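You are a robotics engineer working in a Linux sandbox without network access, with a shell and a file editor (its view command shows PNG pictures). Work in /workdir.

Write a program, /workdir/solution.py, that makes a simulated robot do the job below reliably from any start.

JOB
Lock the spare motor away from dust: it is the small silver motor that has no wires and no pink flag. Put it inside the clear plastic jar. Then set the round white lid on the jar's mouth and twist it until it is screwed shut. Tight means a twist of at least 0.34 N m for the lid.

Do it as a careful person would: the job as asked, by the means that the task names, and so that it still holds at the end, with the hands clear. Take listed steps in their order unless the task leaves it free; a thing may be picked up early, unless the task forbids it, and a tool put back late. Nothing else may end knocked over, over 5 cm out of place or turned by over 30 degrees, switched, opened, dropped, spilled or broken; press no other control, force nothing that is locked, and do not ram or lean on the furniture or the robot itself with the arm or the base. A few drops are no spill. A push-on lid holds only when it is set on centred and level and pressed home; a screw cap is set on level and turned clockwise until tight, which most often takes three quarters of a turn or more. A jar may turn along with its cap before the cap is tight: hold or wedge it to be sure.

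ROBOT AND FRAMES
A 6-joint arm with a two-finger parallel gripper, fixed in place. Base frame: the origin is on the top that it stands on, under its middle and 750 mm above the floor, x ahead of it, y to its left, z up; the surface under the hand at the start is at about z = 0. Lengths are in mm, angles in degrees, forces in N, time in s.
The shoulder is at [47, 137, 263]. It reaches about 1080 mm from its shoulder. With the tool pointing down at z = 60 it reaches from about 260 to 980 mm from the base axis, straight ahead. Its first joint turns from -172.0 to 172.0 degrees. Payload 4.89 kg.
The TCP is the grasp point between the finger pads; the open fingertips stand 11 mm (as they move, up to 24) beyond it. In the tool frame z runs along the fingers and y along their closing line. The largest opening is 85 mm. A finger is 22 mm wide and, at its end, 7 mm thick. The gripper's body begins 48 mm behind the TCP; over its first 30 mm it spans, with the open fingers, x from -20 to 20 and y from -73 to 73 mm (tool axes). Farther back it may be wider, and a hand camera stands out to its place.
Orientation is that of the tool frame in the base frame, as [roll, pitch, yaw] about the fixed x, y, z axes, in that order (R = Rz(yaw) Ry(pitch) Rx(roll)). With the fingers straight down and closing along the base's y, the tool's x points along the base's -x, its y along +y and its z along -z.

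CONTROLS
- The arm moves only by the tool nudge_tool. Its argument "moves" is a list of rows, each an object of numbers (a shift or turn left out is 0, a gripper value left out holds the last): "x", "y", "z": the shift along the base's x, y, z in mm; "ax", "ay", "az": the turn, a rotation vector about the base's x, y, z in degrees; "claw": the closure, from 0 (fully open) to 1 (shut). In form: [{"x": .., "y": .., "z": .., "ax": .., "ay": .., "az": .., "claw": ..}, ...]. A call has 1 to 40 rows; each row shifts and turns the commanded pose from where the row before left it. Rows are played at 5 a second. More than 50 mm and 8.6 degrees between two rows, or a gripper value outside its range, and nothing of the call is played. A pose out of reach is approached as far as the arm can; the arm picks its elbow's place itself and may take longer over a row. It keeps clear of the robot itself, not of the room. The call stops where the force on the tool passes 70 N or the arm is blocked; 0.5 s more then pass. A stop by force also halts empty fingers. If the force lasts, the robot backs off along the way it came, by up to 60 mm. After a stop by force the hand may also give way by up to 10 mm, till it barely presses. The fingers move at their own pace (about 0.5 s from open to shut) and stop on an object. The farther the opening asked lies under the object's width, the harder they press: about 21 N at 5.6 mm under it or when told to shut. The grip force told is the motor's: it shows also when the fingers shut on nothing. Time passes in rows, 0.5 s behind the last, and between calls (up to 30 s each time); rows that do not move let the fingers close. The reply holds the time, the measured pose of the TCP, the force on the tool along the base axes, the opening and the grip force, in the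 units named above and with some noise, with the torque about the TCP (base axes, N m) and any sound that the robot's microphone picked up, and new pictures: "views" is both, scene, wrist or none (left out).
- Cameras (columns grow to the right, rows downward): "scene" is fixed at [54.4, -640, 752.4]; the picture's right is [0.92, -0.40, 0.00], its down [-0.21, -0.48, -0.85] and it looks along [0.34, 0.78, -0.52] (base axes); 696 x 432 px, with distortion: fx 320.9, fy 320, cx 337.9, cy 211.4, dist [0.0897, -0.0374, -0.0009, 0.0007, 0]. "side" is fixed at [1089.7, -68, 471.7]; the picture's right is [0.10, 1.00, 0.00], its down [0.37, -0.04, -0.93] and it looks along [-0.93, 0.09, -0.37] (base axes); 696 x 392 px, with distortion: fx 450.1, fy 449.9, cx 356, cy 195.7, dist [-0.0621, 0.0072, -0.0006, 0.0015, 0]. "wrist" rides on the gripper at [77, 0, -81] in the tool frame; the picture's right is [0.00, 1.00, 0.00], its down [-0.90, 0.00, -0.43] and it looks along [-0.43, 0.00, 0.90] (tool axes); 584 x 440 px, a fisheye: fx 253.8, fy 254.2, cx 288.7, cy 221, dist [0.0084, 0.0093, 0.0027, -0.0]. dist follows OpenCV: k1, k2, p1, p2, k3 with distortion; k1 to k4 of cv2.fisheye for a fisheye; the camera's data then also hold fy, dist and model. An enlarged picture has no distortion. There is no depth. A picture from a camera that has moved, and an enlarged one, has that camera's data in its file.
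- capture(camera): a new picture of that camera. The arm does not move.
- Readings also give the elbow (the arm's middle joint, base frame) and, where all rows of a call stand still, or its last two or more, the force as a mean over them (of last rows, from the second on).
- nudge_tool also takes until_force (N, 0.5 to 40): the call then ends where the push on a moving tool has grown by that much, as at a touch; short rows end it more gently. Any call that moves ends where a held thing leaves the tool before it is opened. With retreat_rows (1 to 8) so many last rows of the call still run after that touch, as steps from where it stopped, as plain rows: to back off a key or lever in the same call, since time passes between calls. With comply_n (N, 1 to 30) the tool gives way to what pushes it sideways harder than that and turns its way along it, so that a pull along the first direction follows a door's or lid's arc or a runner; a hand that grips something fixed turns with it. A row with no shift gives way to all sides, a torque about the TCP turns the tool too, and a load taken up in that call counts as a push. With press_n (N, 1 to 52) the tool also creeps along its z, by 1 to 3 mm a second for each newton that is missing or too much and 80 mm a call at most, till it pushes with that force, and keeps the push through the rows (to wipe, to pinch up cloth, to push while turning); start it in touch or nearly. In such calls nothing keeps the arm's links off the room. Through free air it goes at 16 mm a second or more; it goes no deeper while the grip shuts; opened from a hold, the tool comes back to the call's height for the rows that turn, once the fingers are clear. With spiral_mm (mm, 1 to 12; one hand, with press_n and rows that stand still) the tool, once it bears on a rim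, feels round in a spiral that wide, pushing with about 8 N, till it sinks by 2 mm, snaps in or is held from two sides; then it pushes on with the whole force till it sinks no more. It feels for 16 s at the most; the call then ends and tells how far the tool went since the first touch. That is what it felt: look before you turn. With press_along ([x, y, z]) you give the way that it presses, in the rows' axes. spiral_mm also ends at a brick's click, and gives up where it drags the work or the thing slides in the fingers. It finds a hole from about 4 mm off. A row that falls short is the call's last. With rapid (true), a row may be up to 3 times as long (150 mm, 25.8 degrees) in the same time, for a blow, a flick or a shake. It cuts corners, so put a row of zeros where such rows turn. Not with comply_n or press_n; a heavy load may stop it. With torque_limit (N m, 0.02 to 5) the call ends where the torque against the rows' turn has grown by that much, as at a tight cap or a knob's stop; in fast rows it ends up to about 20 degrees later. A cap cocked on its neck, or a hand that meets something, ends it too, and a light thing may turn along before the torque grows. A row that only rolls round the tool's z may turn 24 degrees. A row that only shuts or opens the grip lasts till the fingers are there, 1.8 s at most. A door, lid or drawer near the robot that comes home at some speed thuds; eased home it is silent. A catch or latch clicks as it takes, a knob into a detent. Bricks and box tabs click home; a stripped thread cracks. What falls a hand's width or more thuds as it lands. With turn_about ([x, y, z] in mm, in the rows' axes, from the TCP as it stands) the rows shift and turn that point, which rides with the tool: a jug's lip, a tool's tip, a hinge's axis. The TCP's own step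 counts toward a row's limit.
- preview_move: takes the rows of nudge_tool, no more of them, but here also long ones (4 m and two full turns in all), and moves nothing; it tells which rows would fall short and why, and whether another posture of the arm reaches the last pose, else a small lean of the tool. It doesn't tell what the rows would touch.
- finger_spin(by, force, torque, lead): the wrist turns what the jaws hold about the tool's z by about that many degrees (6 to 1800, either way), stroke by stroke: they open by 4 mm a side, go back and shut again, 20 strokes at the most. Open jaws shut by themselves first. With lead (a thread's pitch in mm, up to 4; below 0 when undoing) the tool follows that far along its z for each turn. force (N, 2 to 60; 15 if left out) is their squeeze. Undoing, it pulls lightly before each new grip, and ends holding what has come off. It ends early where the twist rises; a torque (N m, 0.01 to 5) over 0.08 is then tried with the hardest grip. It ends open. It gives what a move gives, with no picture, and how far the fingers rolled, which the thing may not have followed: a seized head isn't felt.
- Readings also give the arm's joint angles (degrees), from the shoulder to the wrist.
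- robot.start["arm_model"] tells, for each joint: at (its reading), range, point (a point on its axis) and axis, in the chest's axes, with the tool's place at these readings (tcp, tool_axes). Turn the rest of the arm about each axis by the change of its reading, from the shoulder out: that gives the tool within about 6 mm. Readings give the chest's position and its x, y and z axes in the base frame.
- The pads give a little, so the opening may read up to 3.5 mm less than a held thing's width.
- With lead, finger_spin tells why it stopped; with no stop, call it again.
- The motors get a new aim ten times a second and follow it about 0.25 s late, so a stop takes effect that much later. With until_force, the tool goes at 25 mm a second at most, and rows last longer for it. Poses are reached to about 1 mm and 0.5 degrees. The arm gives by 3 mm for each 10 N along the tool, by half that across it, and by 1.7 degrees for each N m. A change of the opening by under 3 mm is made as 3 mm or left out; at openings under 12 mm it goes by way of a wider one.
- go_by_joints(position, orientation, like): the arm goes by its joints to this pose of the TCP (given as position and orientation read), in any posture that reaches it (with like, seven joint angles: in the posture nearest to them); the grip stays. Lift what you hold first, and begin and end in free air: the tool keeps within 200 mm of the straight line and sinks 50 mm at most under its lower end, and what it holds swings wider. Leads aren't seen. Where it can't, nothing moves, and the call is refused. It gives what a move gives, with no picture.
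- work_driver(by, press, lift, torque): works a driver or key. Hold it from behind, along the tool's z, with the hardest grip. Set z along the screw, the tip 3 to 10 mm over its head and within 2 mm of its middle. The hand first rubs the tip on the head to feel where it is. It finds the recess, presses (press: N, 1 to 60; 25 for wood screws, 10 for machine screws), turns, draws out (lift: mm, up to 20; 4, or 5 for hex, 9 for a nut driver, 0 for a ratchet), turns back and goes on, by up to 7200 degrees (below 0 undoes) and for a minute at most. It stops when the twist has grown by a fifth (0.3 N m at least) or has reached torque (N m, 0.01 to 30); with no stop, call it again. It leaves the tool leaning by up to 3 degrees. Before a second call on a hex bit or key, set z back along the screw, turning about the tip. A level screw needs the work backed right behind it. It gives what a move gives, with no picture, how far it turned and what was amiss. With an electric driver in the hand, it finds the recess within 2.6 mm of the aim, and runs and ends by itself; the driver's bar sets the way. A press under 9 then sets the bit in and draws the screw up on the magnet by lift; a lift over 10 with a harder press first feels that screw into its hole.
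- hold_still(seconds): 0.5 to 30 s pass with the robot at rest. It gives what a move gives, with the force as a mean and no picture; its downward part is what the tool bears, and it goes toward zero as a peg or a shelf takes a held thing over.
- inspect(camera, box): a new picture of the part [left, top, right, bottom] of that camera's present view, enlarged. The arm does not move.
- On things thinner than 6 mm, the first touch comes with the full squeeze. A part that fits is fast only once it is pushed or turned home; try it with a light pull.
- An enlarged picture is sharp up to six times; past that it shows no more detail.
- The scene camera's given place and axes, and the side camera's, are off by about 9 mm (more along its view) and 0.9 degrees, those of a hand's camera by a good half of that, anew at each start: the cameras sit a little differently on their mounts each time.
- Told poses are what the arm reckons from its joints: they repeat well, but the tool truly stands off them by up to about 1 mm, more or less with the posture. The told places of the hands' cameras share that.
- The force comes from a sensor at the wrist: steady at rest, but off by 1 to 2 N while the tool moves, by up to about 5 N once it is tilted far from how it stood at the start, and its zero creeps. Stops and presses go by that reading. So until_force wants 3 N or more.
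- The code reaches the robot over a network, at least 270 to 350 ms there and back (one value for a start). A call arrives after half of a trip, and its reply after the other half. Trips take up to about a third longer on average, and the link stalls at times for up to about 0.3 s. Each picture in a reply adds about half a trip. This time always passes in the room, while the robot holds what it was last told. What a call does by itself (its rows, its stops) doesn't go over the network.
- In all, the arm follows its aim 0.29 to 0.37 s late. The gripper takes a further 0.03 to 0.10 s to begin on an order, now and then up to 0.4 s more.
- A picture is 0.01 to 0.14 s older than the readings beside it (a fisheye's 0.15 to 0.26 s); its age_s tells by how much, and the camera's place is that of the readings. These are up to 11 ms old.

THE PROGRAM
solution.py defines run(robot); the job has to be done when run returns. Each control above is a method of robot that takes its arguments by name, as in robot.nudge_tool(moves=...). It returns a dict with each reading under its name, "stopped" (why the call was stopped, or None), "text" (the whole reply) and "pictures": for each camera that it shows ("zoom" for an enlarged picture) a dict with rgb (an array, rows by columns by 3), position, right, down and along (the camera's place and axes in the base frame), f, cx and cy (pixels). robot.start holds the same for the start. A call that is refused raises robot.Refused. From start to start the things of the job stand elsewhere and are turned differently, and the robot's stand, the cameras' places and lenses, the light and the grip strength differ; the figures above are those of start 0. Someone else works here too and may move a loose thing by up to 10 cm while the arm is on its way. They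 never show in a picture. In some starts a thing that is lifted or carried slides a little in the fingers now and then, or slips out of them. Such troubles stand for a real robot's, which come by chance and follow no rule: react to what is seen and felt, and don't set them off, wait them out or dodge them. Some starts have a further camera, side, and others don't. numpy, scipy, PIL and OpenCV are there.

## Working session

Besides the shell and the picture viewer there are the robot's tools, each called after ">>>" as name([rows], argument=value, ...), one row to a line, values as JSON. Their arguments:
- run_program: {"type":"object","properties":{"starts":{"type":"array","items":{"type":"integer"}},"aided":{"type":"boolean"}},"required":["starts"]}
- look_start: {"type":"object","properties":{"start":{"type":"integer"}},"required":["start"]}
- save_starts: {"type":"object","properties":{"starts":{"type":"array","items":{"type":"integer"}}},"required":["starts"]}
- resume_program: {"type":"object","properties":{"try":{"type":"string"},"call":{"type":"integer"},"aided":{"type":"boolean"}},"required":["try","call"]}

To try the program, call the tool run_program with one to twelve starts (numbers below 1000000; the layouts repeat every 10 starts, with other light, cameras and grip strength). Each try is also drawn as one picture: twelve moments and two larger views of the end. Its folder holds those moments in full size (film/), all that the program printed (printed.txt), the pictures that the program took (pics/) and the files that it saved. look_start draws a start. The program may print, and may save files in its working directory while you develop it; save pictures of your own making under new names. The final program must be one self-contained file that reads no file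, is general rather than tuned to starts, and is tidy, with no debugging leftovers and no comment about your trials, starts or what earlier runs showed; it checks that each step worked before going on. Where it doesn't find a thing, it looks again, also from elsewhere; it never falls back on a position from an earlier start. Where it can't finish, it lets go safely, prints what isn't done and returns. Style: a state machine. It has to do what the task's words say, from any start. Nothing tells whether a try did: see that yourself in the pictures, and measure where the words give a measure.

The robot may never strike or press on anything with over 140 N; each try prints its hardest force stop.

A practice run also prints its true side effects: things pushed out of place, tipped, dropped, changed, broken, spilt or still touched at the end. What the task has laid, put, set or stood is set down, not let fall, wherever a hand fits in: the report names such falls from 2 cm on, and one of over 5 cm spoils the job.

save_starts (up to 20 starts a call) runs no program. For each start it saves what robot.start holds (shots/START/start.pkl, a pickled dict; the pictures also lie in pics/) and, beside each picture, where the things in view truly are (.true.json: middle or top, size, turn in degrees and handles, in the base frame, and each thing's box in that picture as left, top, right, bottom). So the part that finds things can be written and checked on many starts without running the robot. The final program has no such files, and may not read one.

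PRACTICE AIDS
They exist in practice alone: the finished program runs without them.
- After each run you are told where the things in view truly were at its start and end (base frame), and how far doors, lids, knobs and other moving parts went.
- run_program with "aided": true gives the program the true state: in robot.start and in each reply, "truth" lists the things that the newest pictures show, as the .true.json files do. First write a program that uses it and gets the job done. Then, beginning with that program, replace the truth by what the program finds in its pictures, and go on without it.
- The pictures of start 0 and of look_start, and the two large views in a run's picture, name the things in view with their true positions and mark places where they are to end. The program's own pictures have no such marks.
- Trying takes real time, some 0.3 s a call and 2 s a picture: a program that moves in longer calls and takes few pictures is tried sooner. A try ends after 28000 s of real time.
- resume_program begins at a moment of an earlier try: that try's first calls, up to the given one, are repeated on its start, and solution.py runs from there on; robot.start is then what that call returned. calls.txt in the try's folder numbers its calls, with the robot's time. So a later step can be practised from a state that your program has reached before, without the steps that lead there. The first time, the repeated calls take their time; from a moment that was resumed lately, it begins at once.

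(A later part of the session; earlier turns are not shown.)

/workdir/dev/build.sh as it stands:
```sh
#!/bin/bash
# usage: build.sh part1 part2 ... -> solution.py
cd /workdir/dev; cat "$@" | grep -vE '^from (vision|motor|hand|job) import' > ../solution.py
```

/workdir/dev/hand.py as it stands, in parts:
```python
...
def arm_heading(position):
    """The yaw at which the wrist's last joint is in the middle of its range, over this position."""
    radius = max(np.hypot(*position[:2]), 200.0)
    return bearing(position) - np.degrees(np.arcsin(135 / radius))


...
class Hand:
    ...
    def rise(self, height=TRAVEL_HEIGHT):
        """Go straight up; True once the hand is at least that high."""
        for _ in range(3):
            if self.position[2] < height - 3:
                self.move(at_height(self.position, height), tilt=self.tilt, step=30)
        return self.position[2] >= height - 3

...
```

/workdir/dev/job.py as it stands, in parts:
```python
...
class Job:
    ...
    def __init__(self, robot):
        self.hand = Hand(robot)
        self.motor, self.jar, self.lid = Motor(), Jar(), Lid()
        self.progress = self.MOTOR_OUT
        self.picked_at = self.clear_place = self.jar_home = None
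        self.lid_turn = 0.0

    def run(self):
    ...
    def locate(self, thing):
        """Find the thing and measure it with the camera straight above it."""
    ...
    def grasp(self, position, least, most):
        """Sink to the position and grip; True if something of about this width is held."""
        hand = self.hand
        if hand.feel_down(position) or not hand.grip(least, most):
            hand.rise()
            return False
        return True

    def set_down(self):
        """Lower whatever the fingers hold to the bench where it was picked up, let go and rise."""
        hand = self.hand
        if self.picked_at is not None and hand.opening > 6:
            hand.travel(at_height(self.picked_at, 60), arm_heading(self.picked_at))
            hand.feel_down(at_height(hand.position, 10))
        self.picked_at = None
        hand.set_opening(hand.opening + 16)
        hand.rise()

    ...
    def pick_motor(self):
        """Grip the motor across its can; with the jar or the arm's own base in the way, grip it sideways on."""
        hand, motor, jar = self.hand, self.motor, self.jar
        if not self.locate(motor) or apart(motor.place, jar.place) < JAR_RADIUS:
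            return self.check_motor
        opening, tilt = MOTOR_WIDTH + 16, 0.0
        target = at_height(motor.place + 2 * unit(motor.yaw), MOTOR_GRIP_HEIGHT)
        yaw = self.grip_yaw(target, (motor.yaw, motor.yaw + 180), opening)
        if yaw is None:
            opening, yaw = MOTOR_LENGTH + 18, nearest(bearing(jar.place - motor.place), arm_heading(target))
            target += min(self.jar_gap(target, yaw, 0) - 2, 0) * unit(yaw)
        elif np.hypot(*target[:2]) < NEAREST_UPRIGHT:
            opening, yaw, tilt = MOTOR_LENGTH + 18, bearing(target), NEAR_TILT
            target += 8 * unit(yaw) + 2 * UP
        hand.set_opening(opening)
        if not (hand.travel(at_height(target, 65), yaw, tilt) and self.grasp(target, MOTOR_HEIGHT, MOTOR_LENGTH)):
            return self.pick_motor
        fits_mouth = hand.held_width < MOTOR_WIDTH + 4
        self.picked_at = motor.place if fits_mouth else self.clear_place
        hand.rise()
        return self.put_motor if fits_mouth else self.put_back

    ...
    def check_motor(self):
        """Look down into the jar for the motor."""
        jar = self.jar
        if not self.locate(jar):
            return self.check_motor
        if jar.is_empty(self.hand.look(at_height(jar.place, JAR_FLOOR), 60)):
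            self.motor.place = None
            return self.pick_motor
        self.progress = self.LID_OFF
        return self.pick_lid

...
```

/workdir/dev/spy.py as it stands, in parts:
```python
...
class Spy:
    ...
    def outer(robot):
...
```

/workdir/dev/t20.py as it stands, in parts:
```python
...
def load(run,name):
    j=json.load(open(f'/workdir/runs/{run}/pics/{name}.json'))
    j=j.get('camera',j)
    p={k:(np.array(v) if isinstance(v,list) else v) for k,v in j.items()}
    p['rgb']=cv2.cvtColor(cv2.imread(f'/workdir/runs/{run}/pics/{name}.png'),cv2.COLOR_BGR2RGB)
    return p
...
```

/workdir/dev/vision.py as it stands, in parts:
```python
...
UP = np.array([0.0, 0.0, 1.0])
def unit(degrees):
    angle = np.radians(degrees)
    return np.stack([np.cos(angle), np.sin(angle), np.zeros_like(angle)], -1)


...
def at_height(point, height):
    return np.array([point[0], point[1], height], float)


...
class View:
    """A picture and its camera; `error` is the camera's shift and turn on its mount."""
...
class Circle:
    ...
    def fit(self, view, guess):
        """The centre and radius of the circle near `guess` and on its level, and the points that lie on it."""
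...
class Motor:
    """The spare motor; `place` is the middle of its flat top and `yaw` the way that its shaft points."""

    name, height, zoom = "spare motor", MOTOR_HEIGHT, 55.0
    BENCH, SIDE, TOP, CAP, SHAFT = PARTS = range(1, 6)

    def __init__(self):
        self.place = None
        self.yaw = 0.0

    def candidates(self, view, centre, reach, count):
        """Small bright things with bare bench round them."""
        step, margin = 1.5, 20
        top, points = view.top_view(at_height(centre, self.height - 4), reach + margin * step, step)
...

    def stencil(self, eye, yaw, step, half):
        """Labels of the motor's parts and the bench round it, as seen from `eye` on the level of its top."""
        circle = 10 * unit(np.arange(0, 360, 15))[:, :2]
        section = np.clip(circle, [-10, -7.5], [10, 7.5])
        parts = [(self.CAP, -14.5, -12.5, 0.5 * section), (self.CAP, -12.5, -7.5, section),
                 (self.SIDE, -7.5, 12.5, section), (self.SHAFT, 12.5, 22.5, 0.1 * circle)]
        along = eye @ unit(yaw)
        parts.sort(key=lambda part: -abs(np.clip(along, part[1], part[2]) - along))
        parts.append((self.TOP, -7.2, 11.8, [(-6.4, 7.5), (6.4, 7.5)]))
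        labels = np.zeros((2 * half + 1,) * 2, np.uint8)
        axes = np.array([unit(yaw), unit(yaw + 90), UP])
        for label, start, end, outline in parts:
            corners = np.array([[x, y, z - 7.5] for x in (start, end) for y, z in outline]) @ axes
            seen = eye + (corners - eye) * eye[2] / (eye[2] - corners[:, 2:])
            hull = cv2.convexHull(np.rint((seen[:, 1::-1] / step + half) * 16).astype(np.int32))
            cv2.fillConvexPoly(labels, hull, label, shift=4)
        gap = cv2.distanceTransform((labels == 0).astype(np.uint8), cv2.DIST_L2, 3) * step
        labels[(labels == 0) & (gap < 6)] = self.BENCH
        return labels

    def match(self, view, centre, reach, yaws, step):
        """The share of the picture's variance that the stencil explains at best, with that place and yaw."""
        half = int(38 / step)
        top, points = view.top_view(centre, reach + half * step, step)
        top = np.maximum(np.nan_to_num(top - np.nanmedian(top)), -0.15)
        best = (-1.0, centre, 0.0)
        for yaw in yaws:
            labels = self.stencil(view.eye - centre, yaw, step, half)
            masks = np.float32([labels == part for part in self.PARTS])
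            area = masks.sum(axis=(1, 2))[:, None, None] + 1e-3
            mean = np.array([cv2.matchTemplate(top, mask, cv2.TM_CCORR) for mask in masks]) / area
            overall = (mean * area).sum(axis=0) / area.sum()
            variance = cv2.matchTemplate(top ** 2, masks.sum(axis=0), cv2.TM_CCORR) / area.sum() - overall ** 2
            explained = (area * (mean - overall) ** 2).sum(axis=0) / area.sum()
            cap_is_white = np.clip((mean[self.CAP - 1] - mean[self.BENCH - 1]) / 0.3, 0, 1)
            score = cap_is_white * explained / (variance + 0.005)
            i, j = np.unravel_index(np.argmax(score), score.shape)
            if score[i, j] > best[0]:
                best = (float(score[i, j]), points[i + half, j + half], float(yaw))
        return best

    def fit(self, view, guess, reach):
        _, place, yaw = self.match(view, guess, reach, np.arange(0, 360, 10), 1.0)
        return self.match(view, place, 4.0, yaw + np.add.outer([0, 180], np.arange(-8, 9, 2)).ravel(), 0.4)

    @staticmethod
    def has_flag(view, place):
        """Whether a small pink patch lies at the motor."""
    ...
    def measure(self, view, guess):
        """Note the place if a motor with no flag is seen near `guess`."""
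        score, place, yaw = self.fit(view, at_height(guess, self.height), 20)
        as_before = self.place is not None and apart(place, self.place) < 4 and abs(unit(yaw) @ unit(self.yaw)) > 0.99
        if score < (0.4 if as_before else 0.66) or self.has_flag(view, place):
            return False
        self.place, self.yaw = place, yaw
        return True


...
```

```bash
cd /workdir; cp dev/vision.py dev/vision_flat.py; python3 - <<'E'
p='dev/vision.py'; s=open(p).read()
def rep(old,new):
    global s
    assert s.count(old)==1,(s.count(old),old)
    s=s.replace(old,new)
rep('''    """The spare motor; `place` is the middle of its flat top and `yaw` the way that its shaft points."""
''','''    """The spare motor; `place` is over the middle of its can and `yaw` the way that its shaft points."""
''')
rep("    BENCH, SIDE, TOP, CAP, SHAFT = PARTS = range(1, 6)\n","    BENCH, SIDE, FLAT, CAP, SHAFT = PARTS = range(1, 6)\n    ROLLS = (0, -45, 45, 90)\n")
rep("def stencil(self, eye, yaw, step, half):","def stencil(self, eye, yaw, roll, step, half):")
rep('''        along = eye @ unit(yaw)
        parts.sort(key=lambda part: -abs(np.clip(along, part[1], part[2]) - along))
        parts.append((self.TOP, -7.2, 11.8, [(-6.4, 7.5), (6.4, 7.5)]))
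        labels = np.zeros((2 * half + 1,) * 2, np.uint8)
        axes = np.array([unit(yaw), unit(yaw + 90), UP])
        for label, start, end, outline in parts:
            corners = np.array([[x, y, z - 7.5] for x in (start, end) for y, z in outline]) @ axes
''','''        axes = Rotation.from_euler("xz", [roll, yaw], degrees=True).as_matrix().T
        middle = (np.max(section @ axes[1:, 2]) - self.height) * UP
        along, _, over = axes @ (eye - middle)
        parts.sort(key=lambda part: -abs(np.clip(along, part[1], part[2]) - along))
        parts.append((self.FLAT, -7.2, 11.8, np.sign(over) * np.array([(-6.4, 7.5), (6.4, 7.5)])))
        labels = np.zeros((2 * half + 1,) * 2, np.uint8)
        for label, start, end, outline in parts:
            corners = middle + np.array([[x, y, z] for x in (start, end) for y, z in outline]) @ axes
''')
rep('''    def match(self, view, centre, reach, yaws, step):
        """The share of the picture's variance that the stencil explains at best, with that place and yaw."""''',
'''    def match(self, view, centre, reach, yaws, roll, step):
        """The share of the picture's variance that the stencil explains at best, with that place and yaw."""''')
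rep("self.stencil(view.eye - centre, yaw, step, half)","self.stencil(view.eye - centre, yaw, roll, step, half)")
rep('''    def fit(self, view, guess, reach):
        _, place, yaw = self.match(view, guess, reach, np.arange(0, 360, 10), 1.0)
        return self.match(view, place, 4.0, yaw + np.add.outer([0, 180], np.arange(-8, 9, 2)).ravel(), 0.4)
''','''    def fit(self, view, guess, roll):
        _, place, yaw = self.match(view, guess, 20.0, np.arange(0, 360, 10), roll, 1.0)
        return self.match(view, place, 4.0, yaw + np.add.outer([0, 180], np.arange(-8, 9, 2)).ravel(), roll, 0.4)
''')
rep('''        score, place, yaw = self.fit(view, at_height(guess, self.height), 20)
''','''        fits = (self.fit(view, at_height(guess, self.height), roll) for roll in self.ROLLS)
        score, place, yaw = max(fits, key=lambda fit: fit[0])
''')
open(p,'w').write(s)
E
cat > dev/t21.py <<'E'
import sys, glob, pickle, time, os
sys.path.insert(0,'/workdir/dev')
from t20 import *
from multiprocessing import Pool
cv2.setNumThreads(1)
def one(item):
    name,pic,truth=item
    v=View(pic,np.zeros(6)); m=Motor()
    ray=v.axes[2]+v.axes[0]*(v.grey.shape[1]/2-v.picture['cx'])/v.picture['f']+v.axes[1]*(v.grey.shape[0]/2-v.picture['cy'])/v.picture['f']
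    g=v.eye+ray*(15-v.eye[2])/ray[2]
    t=time.process_time(); fits=[m.fit(v,g,r) for r in m.ROLLS]; t=time.process_time()-t
    b=max(fits,key=lambda f:f[0])
    return name,[round(f[0],2) for f in fits],b[1],b[2],m.has_flag(v,b[1]),truth,float(v.eye[2]),t,fits[0]
def items():
    for f in sorted(glob.glob('runs/0[2-4]*/d*_pick_motor.pkl')+glob.glob('runs/0[2-4]*/d*_find_things.pkl')):
        d=pickle.load(open(f,'rb'))
        if d['pic'].get('model')=='fisheye': continue
        M=d['truth'].get('spare motor')
        yield f[5:],d['pic'],M and (M['centre'],M['yaw'],M.get('tilt'))
    for n in '084 085 086 087 092 093 094 095 100 104 106 107 108 109 114 115 116 117 126 127 129 130 134 135 136 138 142 143 147'.split():
        yield '104_'+n,load('040_start104',n+'_zoom'),([360,56,10],56,30)
if __name__=='__main__':
    with Pool(os.cpu_count()) as p: R=p.map(one,list(items()),4)
    pickle.dump(R,open('/tmp/R.pkl','wb')); print(len(R),np.mean([r[7] for r in R]))
E
nproc; time python3 dev/t21.py
```

```text
2
407 1.494202701491401
real	5m12.182s
user	10m13.442s
sys	0m1.762s
```

```bash
cd /workdir; python3 - <<'E'
import pickle, numpy as np
np.set_printoptions(precision=1,suppress=True)
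R=pickle.load(open('/tmp/R.pkl','rb'))
T=[];F=[]
for r in R:
    n,s,p,y,flag,tr,h,t,f0=r
    d=np.hypot(*(p[:2]-np.array(tr[0][:2]))) if tr else 999
    (T if d<20 else F).append((r,d))
print(len(T),len(F))
flat=[(r,d) for r,d in T if r[5][0][2]<9]
print('flat: min flat score',np.percentile([r[1][0] for r,d in flat],[0,2,10,50]),'picked other roll',sum(np.argmax(r[1])>0 for r,d in flat),'of',len(flat))
print(np.round(np.percentile([max(r[1]) for r,d in flat],[0,2,10,50]),2).tolist())
for r,d in flat:
    if np.argmax(r[1])>0 and r[6]<300: print(' other',r[0],r[1],'shift',np.round(np.hypot(*(r[2]-r[8][1])[:2]),1),r[3],r[8][2],r[5][1])
print('rolled')
for r,d in T:
    if r[5][0][2]>=9: print(' ',r[0],r[1],round(d,1),r[3],r[5][1:],int(r[6]))
print('false')
for r,d in sorted(F,key=lambda x:-max(x[0][1]))[:25]: print(' ',r[0],r[1],r[2],r[4],int(d),int(r[6]))
E
```

```text
252 155
flat: min flat score [0.6 0.6 0.7 0.8] picked other roll 2 of 201
[0.64, 0.64, 0.72, 0.85]
 other 022_start4/d038_pick_motor.pkl [0.6, 0.73, 0.73, 0.5] shift 14.1 70.0 338.0 -19.0
rolled
  024_start24/d131_pick_motor.pkl [0.66, 0.61, 0.58, 0.6] 11.9 60.0 (154.0, 123) 459
  024_start24/d134_pick_motor.pkl [0.69, 0.68, 0.65, 0.65] 9.6 60.0 (154.0, 123) 230
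  024_start24/d139_pick_motor.pkl [0.62, 0.57, 0.64, 0.63] 7.8 158.0 (154.0, 123) 145
  024_start24/d148_pick_motor.pkl [0.7, 0.66, 0.68, 0.69] 5.8 66.0 (154.0, 123) 229
  024_start24/d151_pick_motor.pkl [0.69, 0.68, 0.65, 0.65] 9.6 60.0 (154.0, 123) 229
  024_start24/d156_pick_motor.pkl [0.62, 0.57, 0.63, 0.63] 7.7 158.0 (154.0, 123) 144
  024_start24/d165_pick_motor.pkl [0.7, 0.62, 0.67, 0.7] 5.8 66.0 (154.0, 123) 230
  024_start24/d168_pick_motor.pkl [0.69, 0.68, 0.65, 0.65] 9.7 60.0 (154.0, 123) 230
  024_start24/d173_pick_motor.pkl [0.62, 0.57, 0.63, 0.62] 7.8 158.0 (154.0, 123) 145
  024_start24/d182_pick_motor.pkl [0.69, 0.65, 0.67, 0.69] 5.7 66.0 (154.0, 123) 230
  024_start24/d185_pick_motor.pkl [0.69, 0.68, 0.65, 0.65] 9.8 60.0 (154.0, 123) 230
  024_start24/d190_pick_motor.pkl [0.62, 0.57, 0.63, 0.62] 7.9 158.0 (154.0, 123) 146
  024_start24/d199_pick_motor.pkl [0.7, 0.67, 0.68, 0.7] 5.9 64.0 (154.0, 123) 229
  024_start24/d202_pick_motor.pkl [0.69, 0.68, 0.65, 0.65] 9.8 60.0 (154.0, 123) 231
  024_start24/d207_pick_motor.pkl [0.62, 0.57, 0.63, 0.62] 7.7 158.0 (154.0, 123) 144
  024_start24/d216_pick_motor.pkl [0.7, 0.66, 0.67, 0.69] 5.7 66.0 (154.0, 123) 230
  024_start24/d219_pick_motor.pkl [0.69, 0.68, 0.65, 0.65] 10.0 60.0 (154.0, 123) 229
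  024_start24/d224_pick_motor.pkl [0.62, 0.57, 0.63, 0.63] 7.5 158.0 (154.0, 123) 146
  024_start24/d233_pick_motor.pkl [0.7, 0.66, 0.67, 0.69] 5.6 66.0 (154.0, 123) 231
  024_start24/d236_pick_motor.pkl [0.69, 0.68, 0.65, 0.65] 10.0 60.0 (154.0, 123) 229
  024_start24/d241_pick_motor.pkl [0.62, 0.57, 0.63, 0.62] 7.7 156.0 (154.0, 123) 145
  024_start24/d250_pick_motor.pkl [0.7, 0.66, 0.68, 0.69] 5.8 66.0 (154.0, 123) 230
  024_start24/d253_pick_motor.pkl [0.69, 0.68, 0.65, 0.65] 9.8 60.0 (154.0, 123) 230
  024_start24/d258_pick_motor.pkl [0.64, 0.58, 0.65, 0.64] 8.3 160.0 (154.0, 123) 145
  024_start24/d262_pick_motor.pkl [0.65, 0.58, 0.66, 0.64] 8.2 160.0 (154.0, 123) 145
  024_start24/d267_pick_motor.pkl [0.69, 0.68, 0.65, 0.65] 9.4 60.0 (154.0, 123) 230
  024_start24/d272_pick_motor.pkl [0.62, 0.57, 0.63, 0.62] 7.6 158.0 (154.0, 123) 144
  024_start26/d110_pick_motor.pkl [0.72, 0.58, 0.65, 0.72] 3.5 338.0 (-111.0, 79) 460
  024_start26/d113_pick_motor.pkl [0.8, 0.64, 0.64, 0.79] 4.0 338.0 (-111.0, 79) 231
  024_start26/d118_pick_motor.pkl [0.66, 0.57, 0.59, 0.68] 3.6 340.0 (-111.0, 79) 145
  028_start25/d048_pick_motor.pkl [0.77, 0.75, 0.74, 0.71] 6.0 272.0 (-177.0, 46) 460
  028_start25/d051_pick_motor.pkl [0.75, 0.71, 0.72, 0.67] 5.1 274.0 (-177.0, 46) 229
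  028_start25/d068_pick_motor.pkl [0.72, 0.69, 0.69, 0.67] 6.8 260.0 (170.0, 46) 461
  028_start25/d071_pick_motor.pkl [0.72, 0.7, 0.71, 0.65] 5.1 260.0 (170.0, 46) 229
  028_start25/d088_pick_motor.pkl [0.78, 0.72, 0.71, 0.68] 5.9 330.0 (-120.0, 46) 460
  028_start25/d091_pick_motor.pkl [0.77, 0.71, 0.7, 0.68] 5.1 330.0 (-120.0, 46) 230
  028_start25/d113_pick_motor.pkl [0.8, 0.76, 0.78, 0.67] 5.7 0.0 (-90.0, 46) 460
  028_start25/d116_pick_motor.pkl [0.83, 0.77, 0.76, 0.71] 4.5 0.0 (-90.0, 46) 230
  030_start22/d107_pick_motor.pkl [0.75, 0.65, 0.67, 0.7] 3.9 336.0 (-111.0, 68) 410
  030_start22/d110_pick_motor.pkl [0.77, 0.64, 0.64, 0.74] 3.4 338.0 (-111.0, 68) 230
  030_start22/d129_pick_motor.pkl [0.55, 0.5, 0.55, 0.47] 14.1 234.0 (-131.0, 79) 459
  030_start22/d134_pick_motor.pkl [0.72, 0.67, 0.68, 0.74] 3.3 500.0 (-131.0, 79) 410
  030_start22/d137_pick_motor.pkl [0.76, 0.64, 0.66, 0.78] 2.7 140.0 (-131.0, 79) 230
  030_start22/d171_pick_motor.pkl [0.72, 0.62, 0.61, 0.8] 2.5 280.0 (-21.0, 90) 410
  030_start22/d174_pick_motor.pkl [0.72, 0.62, 0.62, 0.8] 3.0 280.0 (-21.0, 90) 230
  104_085 [0.48, 0.53, 0.51, 0.48] 2.4 236.0 (56, 30) 461
  104_092 [0.56, 0.51, 0.54, 0.44] 13.7 322.0 (56, 30) 410
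  104_126 [0.48, 0.54, 0.48, 0.48] 2.4 236.0 (56, 30) 460
  104_134 [0.54, 0.5, 0.49, 0.44] 13.1 324.0 (56, 30) 410
  104_143 [0.69, 0.62, 0.63, 0.56] 0.4 52.0 (56, 30) 409
  104_147 [0.64, 0.62, 0.61, 0.59] 2.3 412.0 (56, 30) 230
false
  104_100 [0.67, 0.69, 0.74, 0.67] [807.3 276.   15. ] False 498 410
  104_116 [0.73, 0.51, 0.47, 0.59] [601.1  70.9  15. ] True 241 461
  104_142 [0.63, 0.66, 0.73, 0.66] [808.  276.2  15. ] False 499 409
  104_117 [0.71, 0.47, 0.49, 0.61] [663.8  27.   15. ] True 305 461
  024_start24/d141_pick_motor.pkl [0.68, 0.64, 0.63, 0.64] [ 483.7 -295.    15. ] False 156 145
  024_start24/d158_pick_motor.pkl [0.68, 0.63, 0.63, 0.65] [ 483.4 -294.3   15. ] False 155 144
  024_start24/d175_pick_motor.pkl [0.68, 0.63, 0.63, 0.64] [ 484.  -295.6   15. ] False 156 145
  024_start24/d192_pick_motor.pkl [0.68, 0.63, 0.63, 0.64] [ 482.1 -295.9   15. ] False 156 146
  024_start24/d209_pick_motor.pkl [0.68, 0.63, 0.63, 0.65] [ 483.2 -293.3   15. ] False 154 144
  024_start24/d226_pick_motor.pkl [0.68, 0.63, 0.63, 0.65] [ 483.9 -294.9   15. ] False 156 145
  024_start24/d243_pick_motor.pkl [0.68, 0.63, 0.63, 0.65] [ 483.6 -294.8   15. ] False 155 145
  024_start24/d274_pick_motor.pkl [0.68, 0.63, 0.63, 0.64] [ 483.7 -296.    15. ] False 157 144
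  024_start24/d260_pick_motor.pkl [0.67, 0.64, 0.63, 0.63] [ 479.2 -297.3   15. ] False 157 145
  036_start54/d024_find_things.pkl [0.62, 0.6, 0.67, 0.61] [818.1 270.8  15. ] False 460 459
  024_start24/d261_pick_motor.pkl [0.66, 0.6, 0.63, 0.59] [ 306.6 -196.3   15. ] False 151 145
  024_start24/d275_pick_motor.pkl [0.65, 0.61, 0.66, 0.63] [ 315.3 -197.7   15. ] False 143 144
  024_start24/d142_pick_motor.pkl [0.65, 0.61, 0.65, 0.63] [ 315.1 -198.1   15. ] False 143 145
  024_start24/d159_pick_motor.pkl [0.64, 0.6, 0.65, 0.63] [ 314.3 -197.6   15. ] False 144 144
  024_start24/d176_pick_motor.pkl [0.65, 0.6, 0.65, 0.63] [ 314.8 -198.4   15. ] False 144 145
  024_start24/d193_pick_motor.pkl [0.64, 0.6, 0.65, 0.63] [ 312.7 -197.1   15. ] False 145 146
  024_start24/d210_pick_motor.pkl [0.65, 0.61, 0.65, 0.63] [ 315.2 -196.1   15. ] False 143 144
  024_start24/d227_pick_motor.pkl [0.65, 0.61, 0.65, 0.63] [ 315.  -196.8   15. ] False 143 145
  024_start24/d244_pick_motor.pkl [0.64, 0.61, 0.65, 0.63] [ 314.5 -198.2   15. ] False 144 145
  023_start28/d028_find_things.pkl [0.62, 0.55, 0.61, 0.59] [757.  254.4  15. ] False 409 459
  104_129 [0.52, 0.59, 0.49, 0.53] [661.7  26.8  15. ] True 303 460
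```

```bash
cd /workdir; cp dev/vision_flat.py dev/vision.py; rm dev/vision_flat.py; python3 - <<'E'
p='dev/job.py'; s=open(p).read()
def rep(old,new):
    global s
    assert s.count(old)==1,(s.count(old),old)
    s=s.replace(old,new)
rep("        self.lid_turn = 0.0\n","        self.picked_tilt = self.lid_turn = 0.0\n")
rep('''            hand.rise()
            return False
        return True
''','''            hand.rise()
            return False
        self.picked_tilt = hand.tilt
        return True
''')
rep("arm_heading(self.picked_at))\n","arm_heading(self.picked_at), self.picked_tilt)\n")
rep('''JAR_RADIUS:
            return self.check_motor
''','''JAR_RADIUS:
            motor.place = None
            return self.check_motor
''')
rep('''        self.picked_at = motor.place if fits_mouth else self.clear_place
''','''        if not fits_mouth:
            motor.place = self.clear_place
        self.picked_at = motor.place
''')
rep('''            self.motor.place = None
            return self.pick_motor
''','''            return self.pick_motor
''')
rep('''        if not self.locate(jar):
            return self.check_motor
''','''        if not self.locate(jar):
            return self.check_motor
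''')
open(p,'w').write(s)
E
grep -n "NEAREST_JAR" dev/vision.py; dev/build.sh vision.py hand.py job.py; awk 'length>120' solution.py; sed -n '/^class Job/,$p' solution.py | sed -n 1,215p
```

```text
25:NEAREST_UPRIGHT, NEAREST_JAR, NEAR_TILT = 350.0, 331.0, 24.0
class Job:
    """The state machine: each state is a method that returns the next state, or None at the end."""

    FAILINGS = ("the motor is not in the jar", "the lid is not on the jar", "the lid is not screwed tight")
    MOTOR_OUT, LID_OFF, LID_LOOSE, DONE = range(4)

    def __init__(self, robot):
        self.hand = Hand(robot)
        self.motor, self.jar, self.lid = Motor(), Jar(), Lid()
        self.progress = self.MOTOR_OUT
        self.picked_at = self.clear_place = self.jar_home = None
        self.picked_tilt = self.lid_turn = 0.0

    def run(self):
        visits = Counter()
        state = self.calibrate
        while state is not None and visits[self.give_up] < 3:
            if visits[state] >= MOST_VISITS or visits[self.give_up]:
                state = self.give_up
            visits[state] += 1
            print("state:", state.__name__.replace("_", " "))
            try:
                state = state()
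            except Slipped:
                state = self.put_back
            except (self.hand.robot.Refused, ValueError, cv2.error) as trouble:
                print("step failed:", trouble)
        undone = self.FAILINGS[self.progress:]
        print("not done: " + ", ".join(undone) if undone else "done")

    # Finding things

    def spot(self, thing, centre, reach):
        """Measure the thing if it shows within reach of the centre."""
        for guess in thing.candidates(self.hand.look(), centre, reach, 4):
            if thing.measure(self.hand.look(guess, thing.zoom), guess):
                return True
        return False

    def search(self, thing, confirm=lambda: True):
        """Look for the thing all over the bench, from one viewpoint after another."""
        for position, yaw in SURVEYS:
            position = np.array(position, float)
            if self.hand.travel(position, yaw) and self.spot(thing, position, 400) and confirm():
                return True
        print("not found:", thing.name)
        return False

    def see(self, thing):
        """Measure the thing from where the hand is: at its last place, else wherever it shows near there."""
        return thing.measure(self.hand.look(thing.place, thing.zoom), thing.place) or self.spot(thing, thing.place, 160)

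    def approach(self, thing, height, yaw, beyond=0.0):
        """Bring the hand over the thing, or so far beyond it; True if a look finds it where it was expected."""
        expected = thing.place
        arrived = self.hand.travel(at_height(expected + beyond * unit(yaw), height), yaw)
        return arrived and self.see(thing) and apart(thing.place, expected) < 5

    def locate(self, thing):
        """Find the thing and measure it with the camera straight above it."""
        def look_down():
            for _ in range(3):
                expected = thing.place
                if self.approach(thing, TRAVEL_HEIGHT, arm_heading(expected), CAMERA_BACK):
                    return True
                if thing.place is expected:
                    return False
            return False

        return (thing.place is not None and look_down()) or self.search(thing, look_down)

    def reach_jar(self, height, yaw, beyond=0.0):
        """Bring the hand to the jar; where that is not found as expected, find it anew and return False."""
        expected = self.jar.place
        if self.approach(self.jar, height, yaw, beyond):
            return True
        if self.jar.place is expected:
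            self.locate(self.jar)
        return False

    def locate_lid(self, height):
        self.lid.height = height
        self.lid.place = at_height(self.lid.place, height)
        return self.locate(self.lid)

    def locate_jar(self):
        """Find the jar, by its lid once that is on."""
        if self.progress < self.LID_LOOSE:
            return self.locate(self.jar)
        found = self.locate_lid(LID_TOP_SET_ON)
        self.jar.place = at_height(self.lid.place, RING_HEIGHT) if found else self.jar.place
        return found

    def jar_is_too_near(self):
        return np.hypot(*self.jar.place[:2]) < NEAREST_JAR

    def held_lid(self):
        """The centre of the held lid's top and its lean, or None."""
        guess = self.hand.position - LID_GRIP_RISE * UP
        return self.lid.pose(self.hand.look(guess, 55), guess)

    def held_lid_is_on(self, seat):
        """Whether the held lid is over the jar's neck; if it is not seen, whether the hand is down at its seat."""
        pose = self.held_lid()
        return self.lid.sits_on_jar(pose) if pose else self.hand.position[2] < seat[2] + 3

    # Handling things

    def jar_gap(self, place, yaw, opening):
        """The room between the jar and a hand that reaches down to this place."""
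        ahead, aside = np.array([unit(yaw), unit(yaw + 90)]) @ (self.jar.place - place)
        to_fingers = np.hypot(max(abs(ahead) - 20, 0), max(abs(aside) - 46 - opening / 3, 0))
        to_camera = np.hypot(ahead + CAMERA_BACK, aside) - 28
        return min(to_fingers, to_camera) - JAR_RADIUS

    def grip_yaw(self, place, yaws, opening):
        """Of these yaws, the handiest that keeps clear of the jar; None if there is none."""
        heading = arm_heading(place)
        clear = [nearest(yaw, heading) for yaw in yaws if self.jar_gap(place, yaw, opening) > 3]
        return min((yaw for yaw in clear if abs(yaw - heading) < WRIST_RANGE), key=lambda yaw: abs(yaw - heading),
                   default=None)

    def grasp(self, position, least, most):
        """Sink to the position and grip; True if something of about this width is held."""
        hand = self.hand
        if hand.feel_down(position) or not hand.grip(least, most):
            hand.rise()
            return False
        self.picked_tilt = hand.tilt
        return True

    def set_down(self):
        """Lower whatever the fingers hold to the bench where it was picked up, let go and rise."""
        hand = self.hand
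        if self.picked_at is not None and hand.opening > 6:
            hand.travel(at_height(self.picked_at, 60), arm_heading(self.picked_at), self.picked_tilt)
            hand.feel_down(at_height(hand.position, 10))
        self.picked_at = None
        hand.set_opening(hand.opening + 16)
        hand.rise()

    def slide_jar(self, to):
        """Take the jar by its top with the hand leaning, and slide it over the bench."""
        hand, place = self.hand, self.jar.place
        yaw = bearing(place)
        target = at_height(place + 4 * unit(yaw), JAR_GRIP_HEIGHT)
        hand.set_opening(FULL_OPENING)
        if hand.travel(target + 30 * UP, yaw, NEAR_TILT) and self.grasp(target, NECK_WIDTH, 2 * LID_RADIUS):
            hand.move(target + at_height(to - place, 0), yaw, NEAR_TILT, step=5, until_force=10)
            self.jar.place = place + at_height(hand.position - target, 0)
            if self.progress >= self.LID_LOOSE:
                self.lid.place = self.jar.place
            hand.set_opening(FULL_OPENING)
        hand.rise()

    def resume(self):
        """The state that takes the job up where it stands."""
        if self.progress < self.DONE and self.jar_is_too_near():
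            return self.draw_jar_out
        return (self.check_motor, self.pick_lid, self.run_down, self.check_lid)[self.progress]

    # States

    def calibrate(self):
        """Find how the camera sits on its mount, from the lid as seen with the hand turned all round."""
        hand, lid = self.hand, self.lid
        hand.set_opening(FULL_OPENING)
        if not self.search(lid):
            return self.calibrate
        heading, sightings = arm_heading(lid.place), []
        for turn, height, beyond in ((0, 230, CAMERA_BACK), (-110, 230, 0), (-110, 150, 0), (0, 150, 0), (110, 150, 0)):
            hand.travel(at_height(lid.place + beyond * unit(heading + turn), height), heading + turn)
            view = hand.look(lid.place, lid.zoom)
            if not lid.measure(view, lid.place):
                return self.calibrate
            sightings.append((view, lid.outline))
        error, misfit = fit_mount(sightings, lid.place, lid.radius)
        if misfit > 0.5:
            return self.calibrate
        hand.mount_error = error
        return self.find_things

    def find_things(self):
        if not (self.search(self.motor) and self.locate(self.jar)):
            return self.find_things
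        self.clear_place = self.motor.place
        return self.draw_jar_out if self.jar_is_too_near() else self.pick_motor

    def draw_jar_out(self):
        """Slide the jar from the arm's base out to where the upright hand reaches it."""
        if self.locate_jar() and self.jar_is_too_near():
            self.jar_home = self.jar.place if self.jar_home is None else self.jar_home
            self.slide_jar(NEAREST_UPRIGHT * unit(bearing(self.jar.place)))
        return self.resume()

    def pick_motor(self):
        """Grip the motor across its can; with the jar or the arm's own base in the way, grip it sideways on."""
        hand, motor, jar = self.hand, self.motor, self.jar
        if not self.locate(motor) or apart(motor.place, jar.place) < JAR_RADIUS:
            motor.place = None
            return self.check_motor
        opening, tilt = MOTOR_WIDTH + 16, 0.0
        target = at_height(motor.place + 2 * unit(motor.yaw), MOTOR_GRIP_HEIGHT)
        yaw = self.grip_yaw(target, (motor.yaw, motor.yaw + 180), opening)
        if yaw is None:
            opening, yaw = MOTOR_LENGTH + 18, nearest(bearing(jar.place - motor.place), arm_heading(target))
            target += min(self.jar_gap(target, yaw, 0) - 2, 0) * unit(yaw)
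        elif np.hypot(*target[:2]) < NEAREST_UPRIGHT:
            opening, yaw, tilt = MOTOR_LENGTH + 18, bearing(target), NEAR_TILT
            target += 8 * unit(yaw) + 2 * UP
        hand.set_opening(opening)
        if not (hand.travel(at_height(target, 65), yaw, tilt) and self.grasp(target, MOTOR_HEIGHT, MOTOR_LENGTH)):
            return self.pick_motor
        fits_mouth = hand.held_width < MOTOR_WIDTH + 4
        if not fits_mouth:
```

```bash
cd /workdir; sed -i 's/if pose else self.hand.position\[2\] < seat\[2\] + 3$/if pose else abs(self.hand.position[2] - seat[2]) < 5/' dev/job.py; grep -n "seat\[2\]" dev/job.py; dev/build.sh vision.py hand.py job.py; awk 'length>120' solution.py; python3 -c "import solution"; cp solution.py dev/final_b.py
```

```text
108:        return self.lid.sits_on_jar(pose) if pose else abs(self.hand.position[2] - seat[2]) < 5
```

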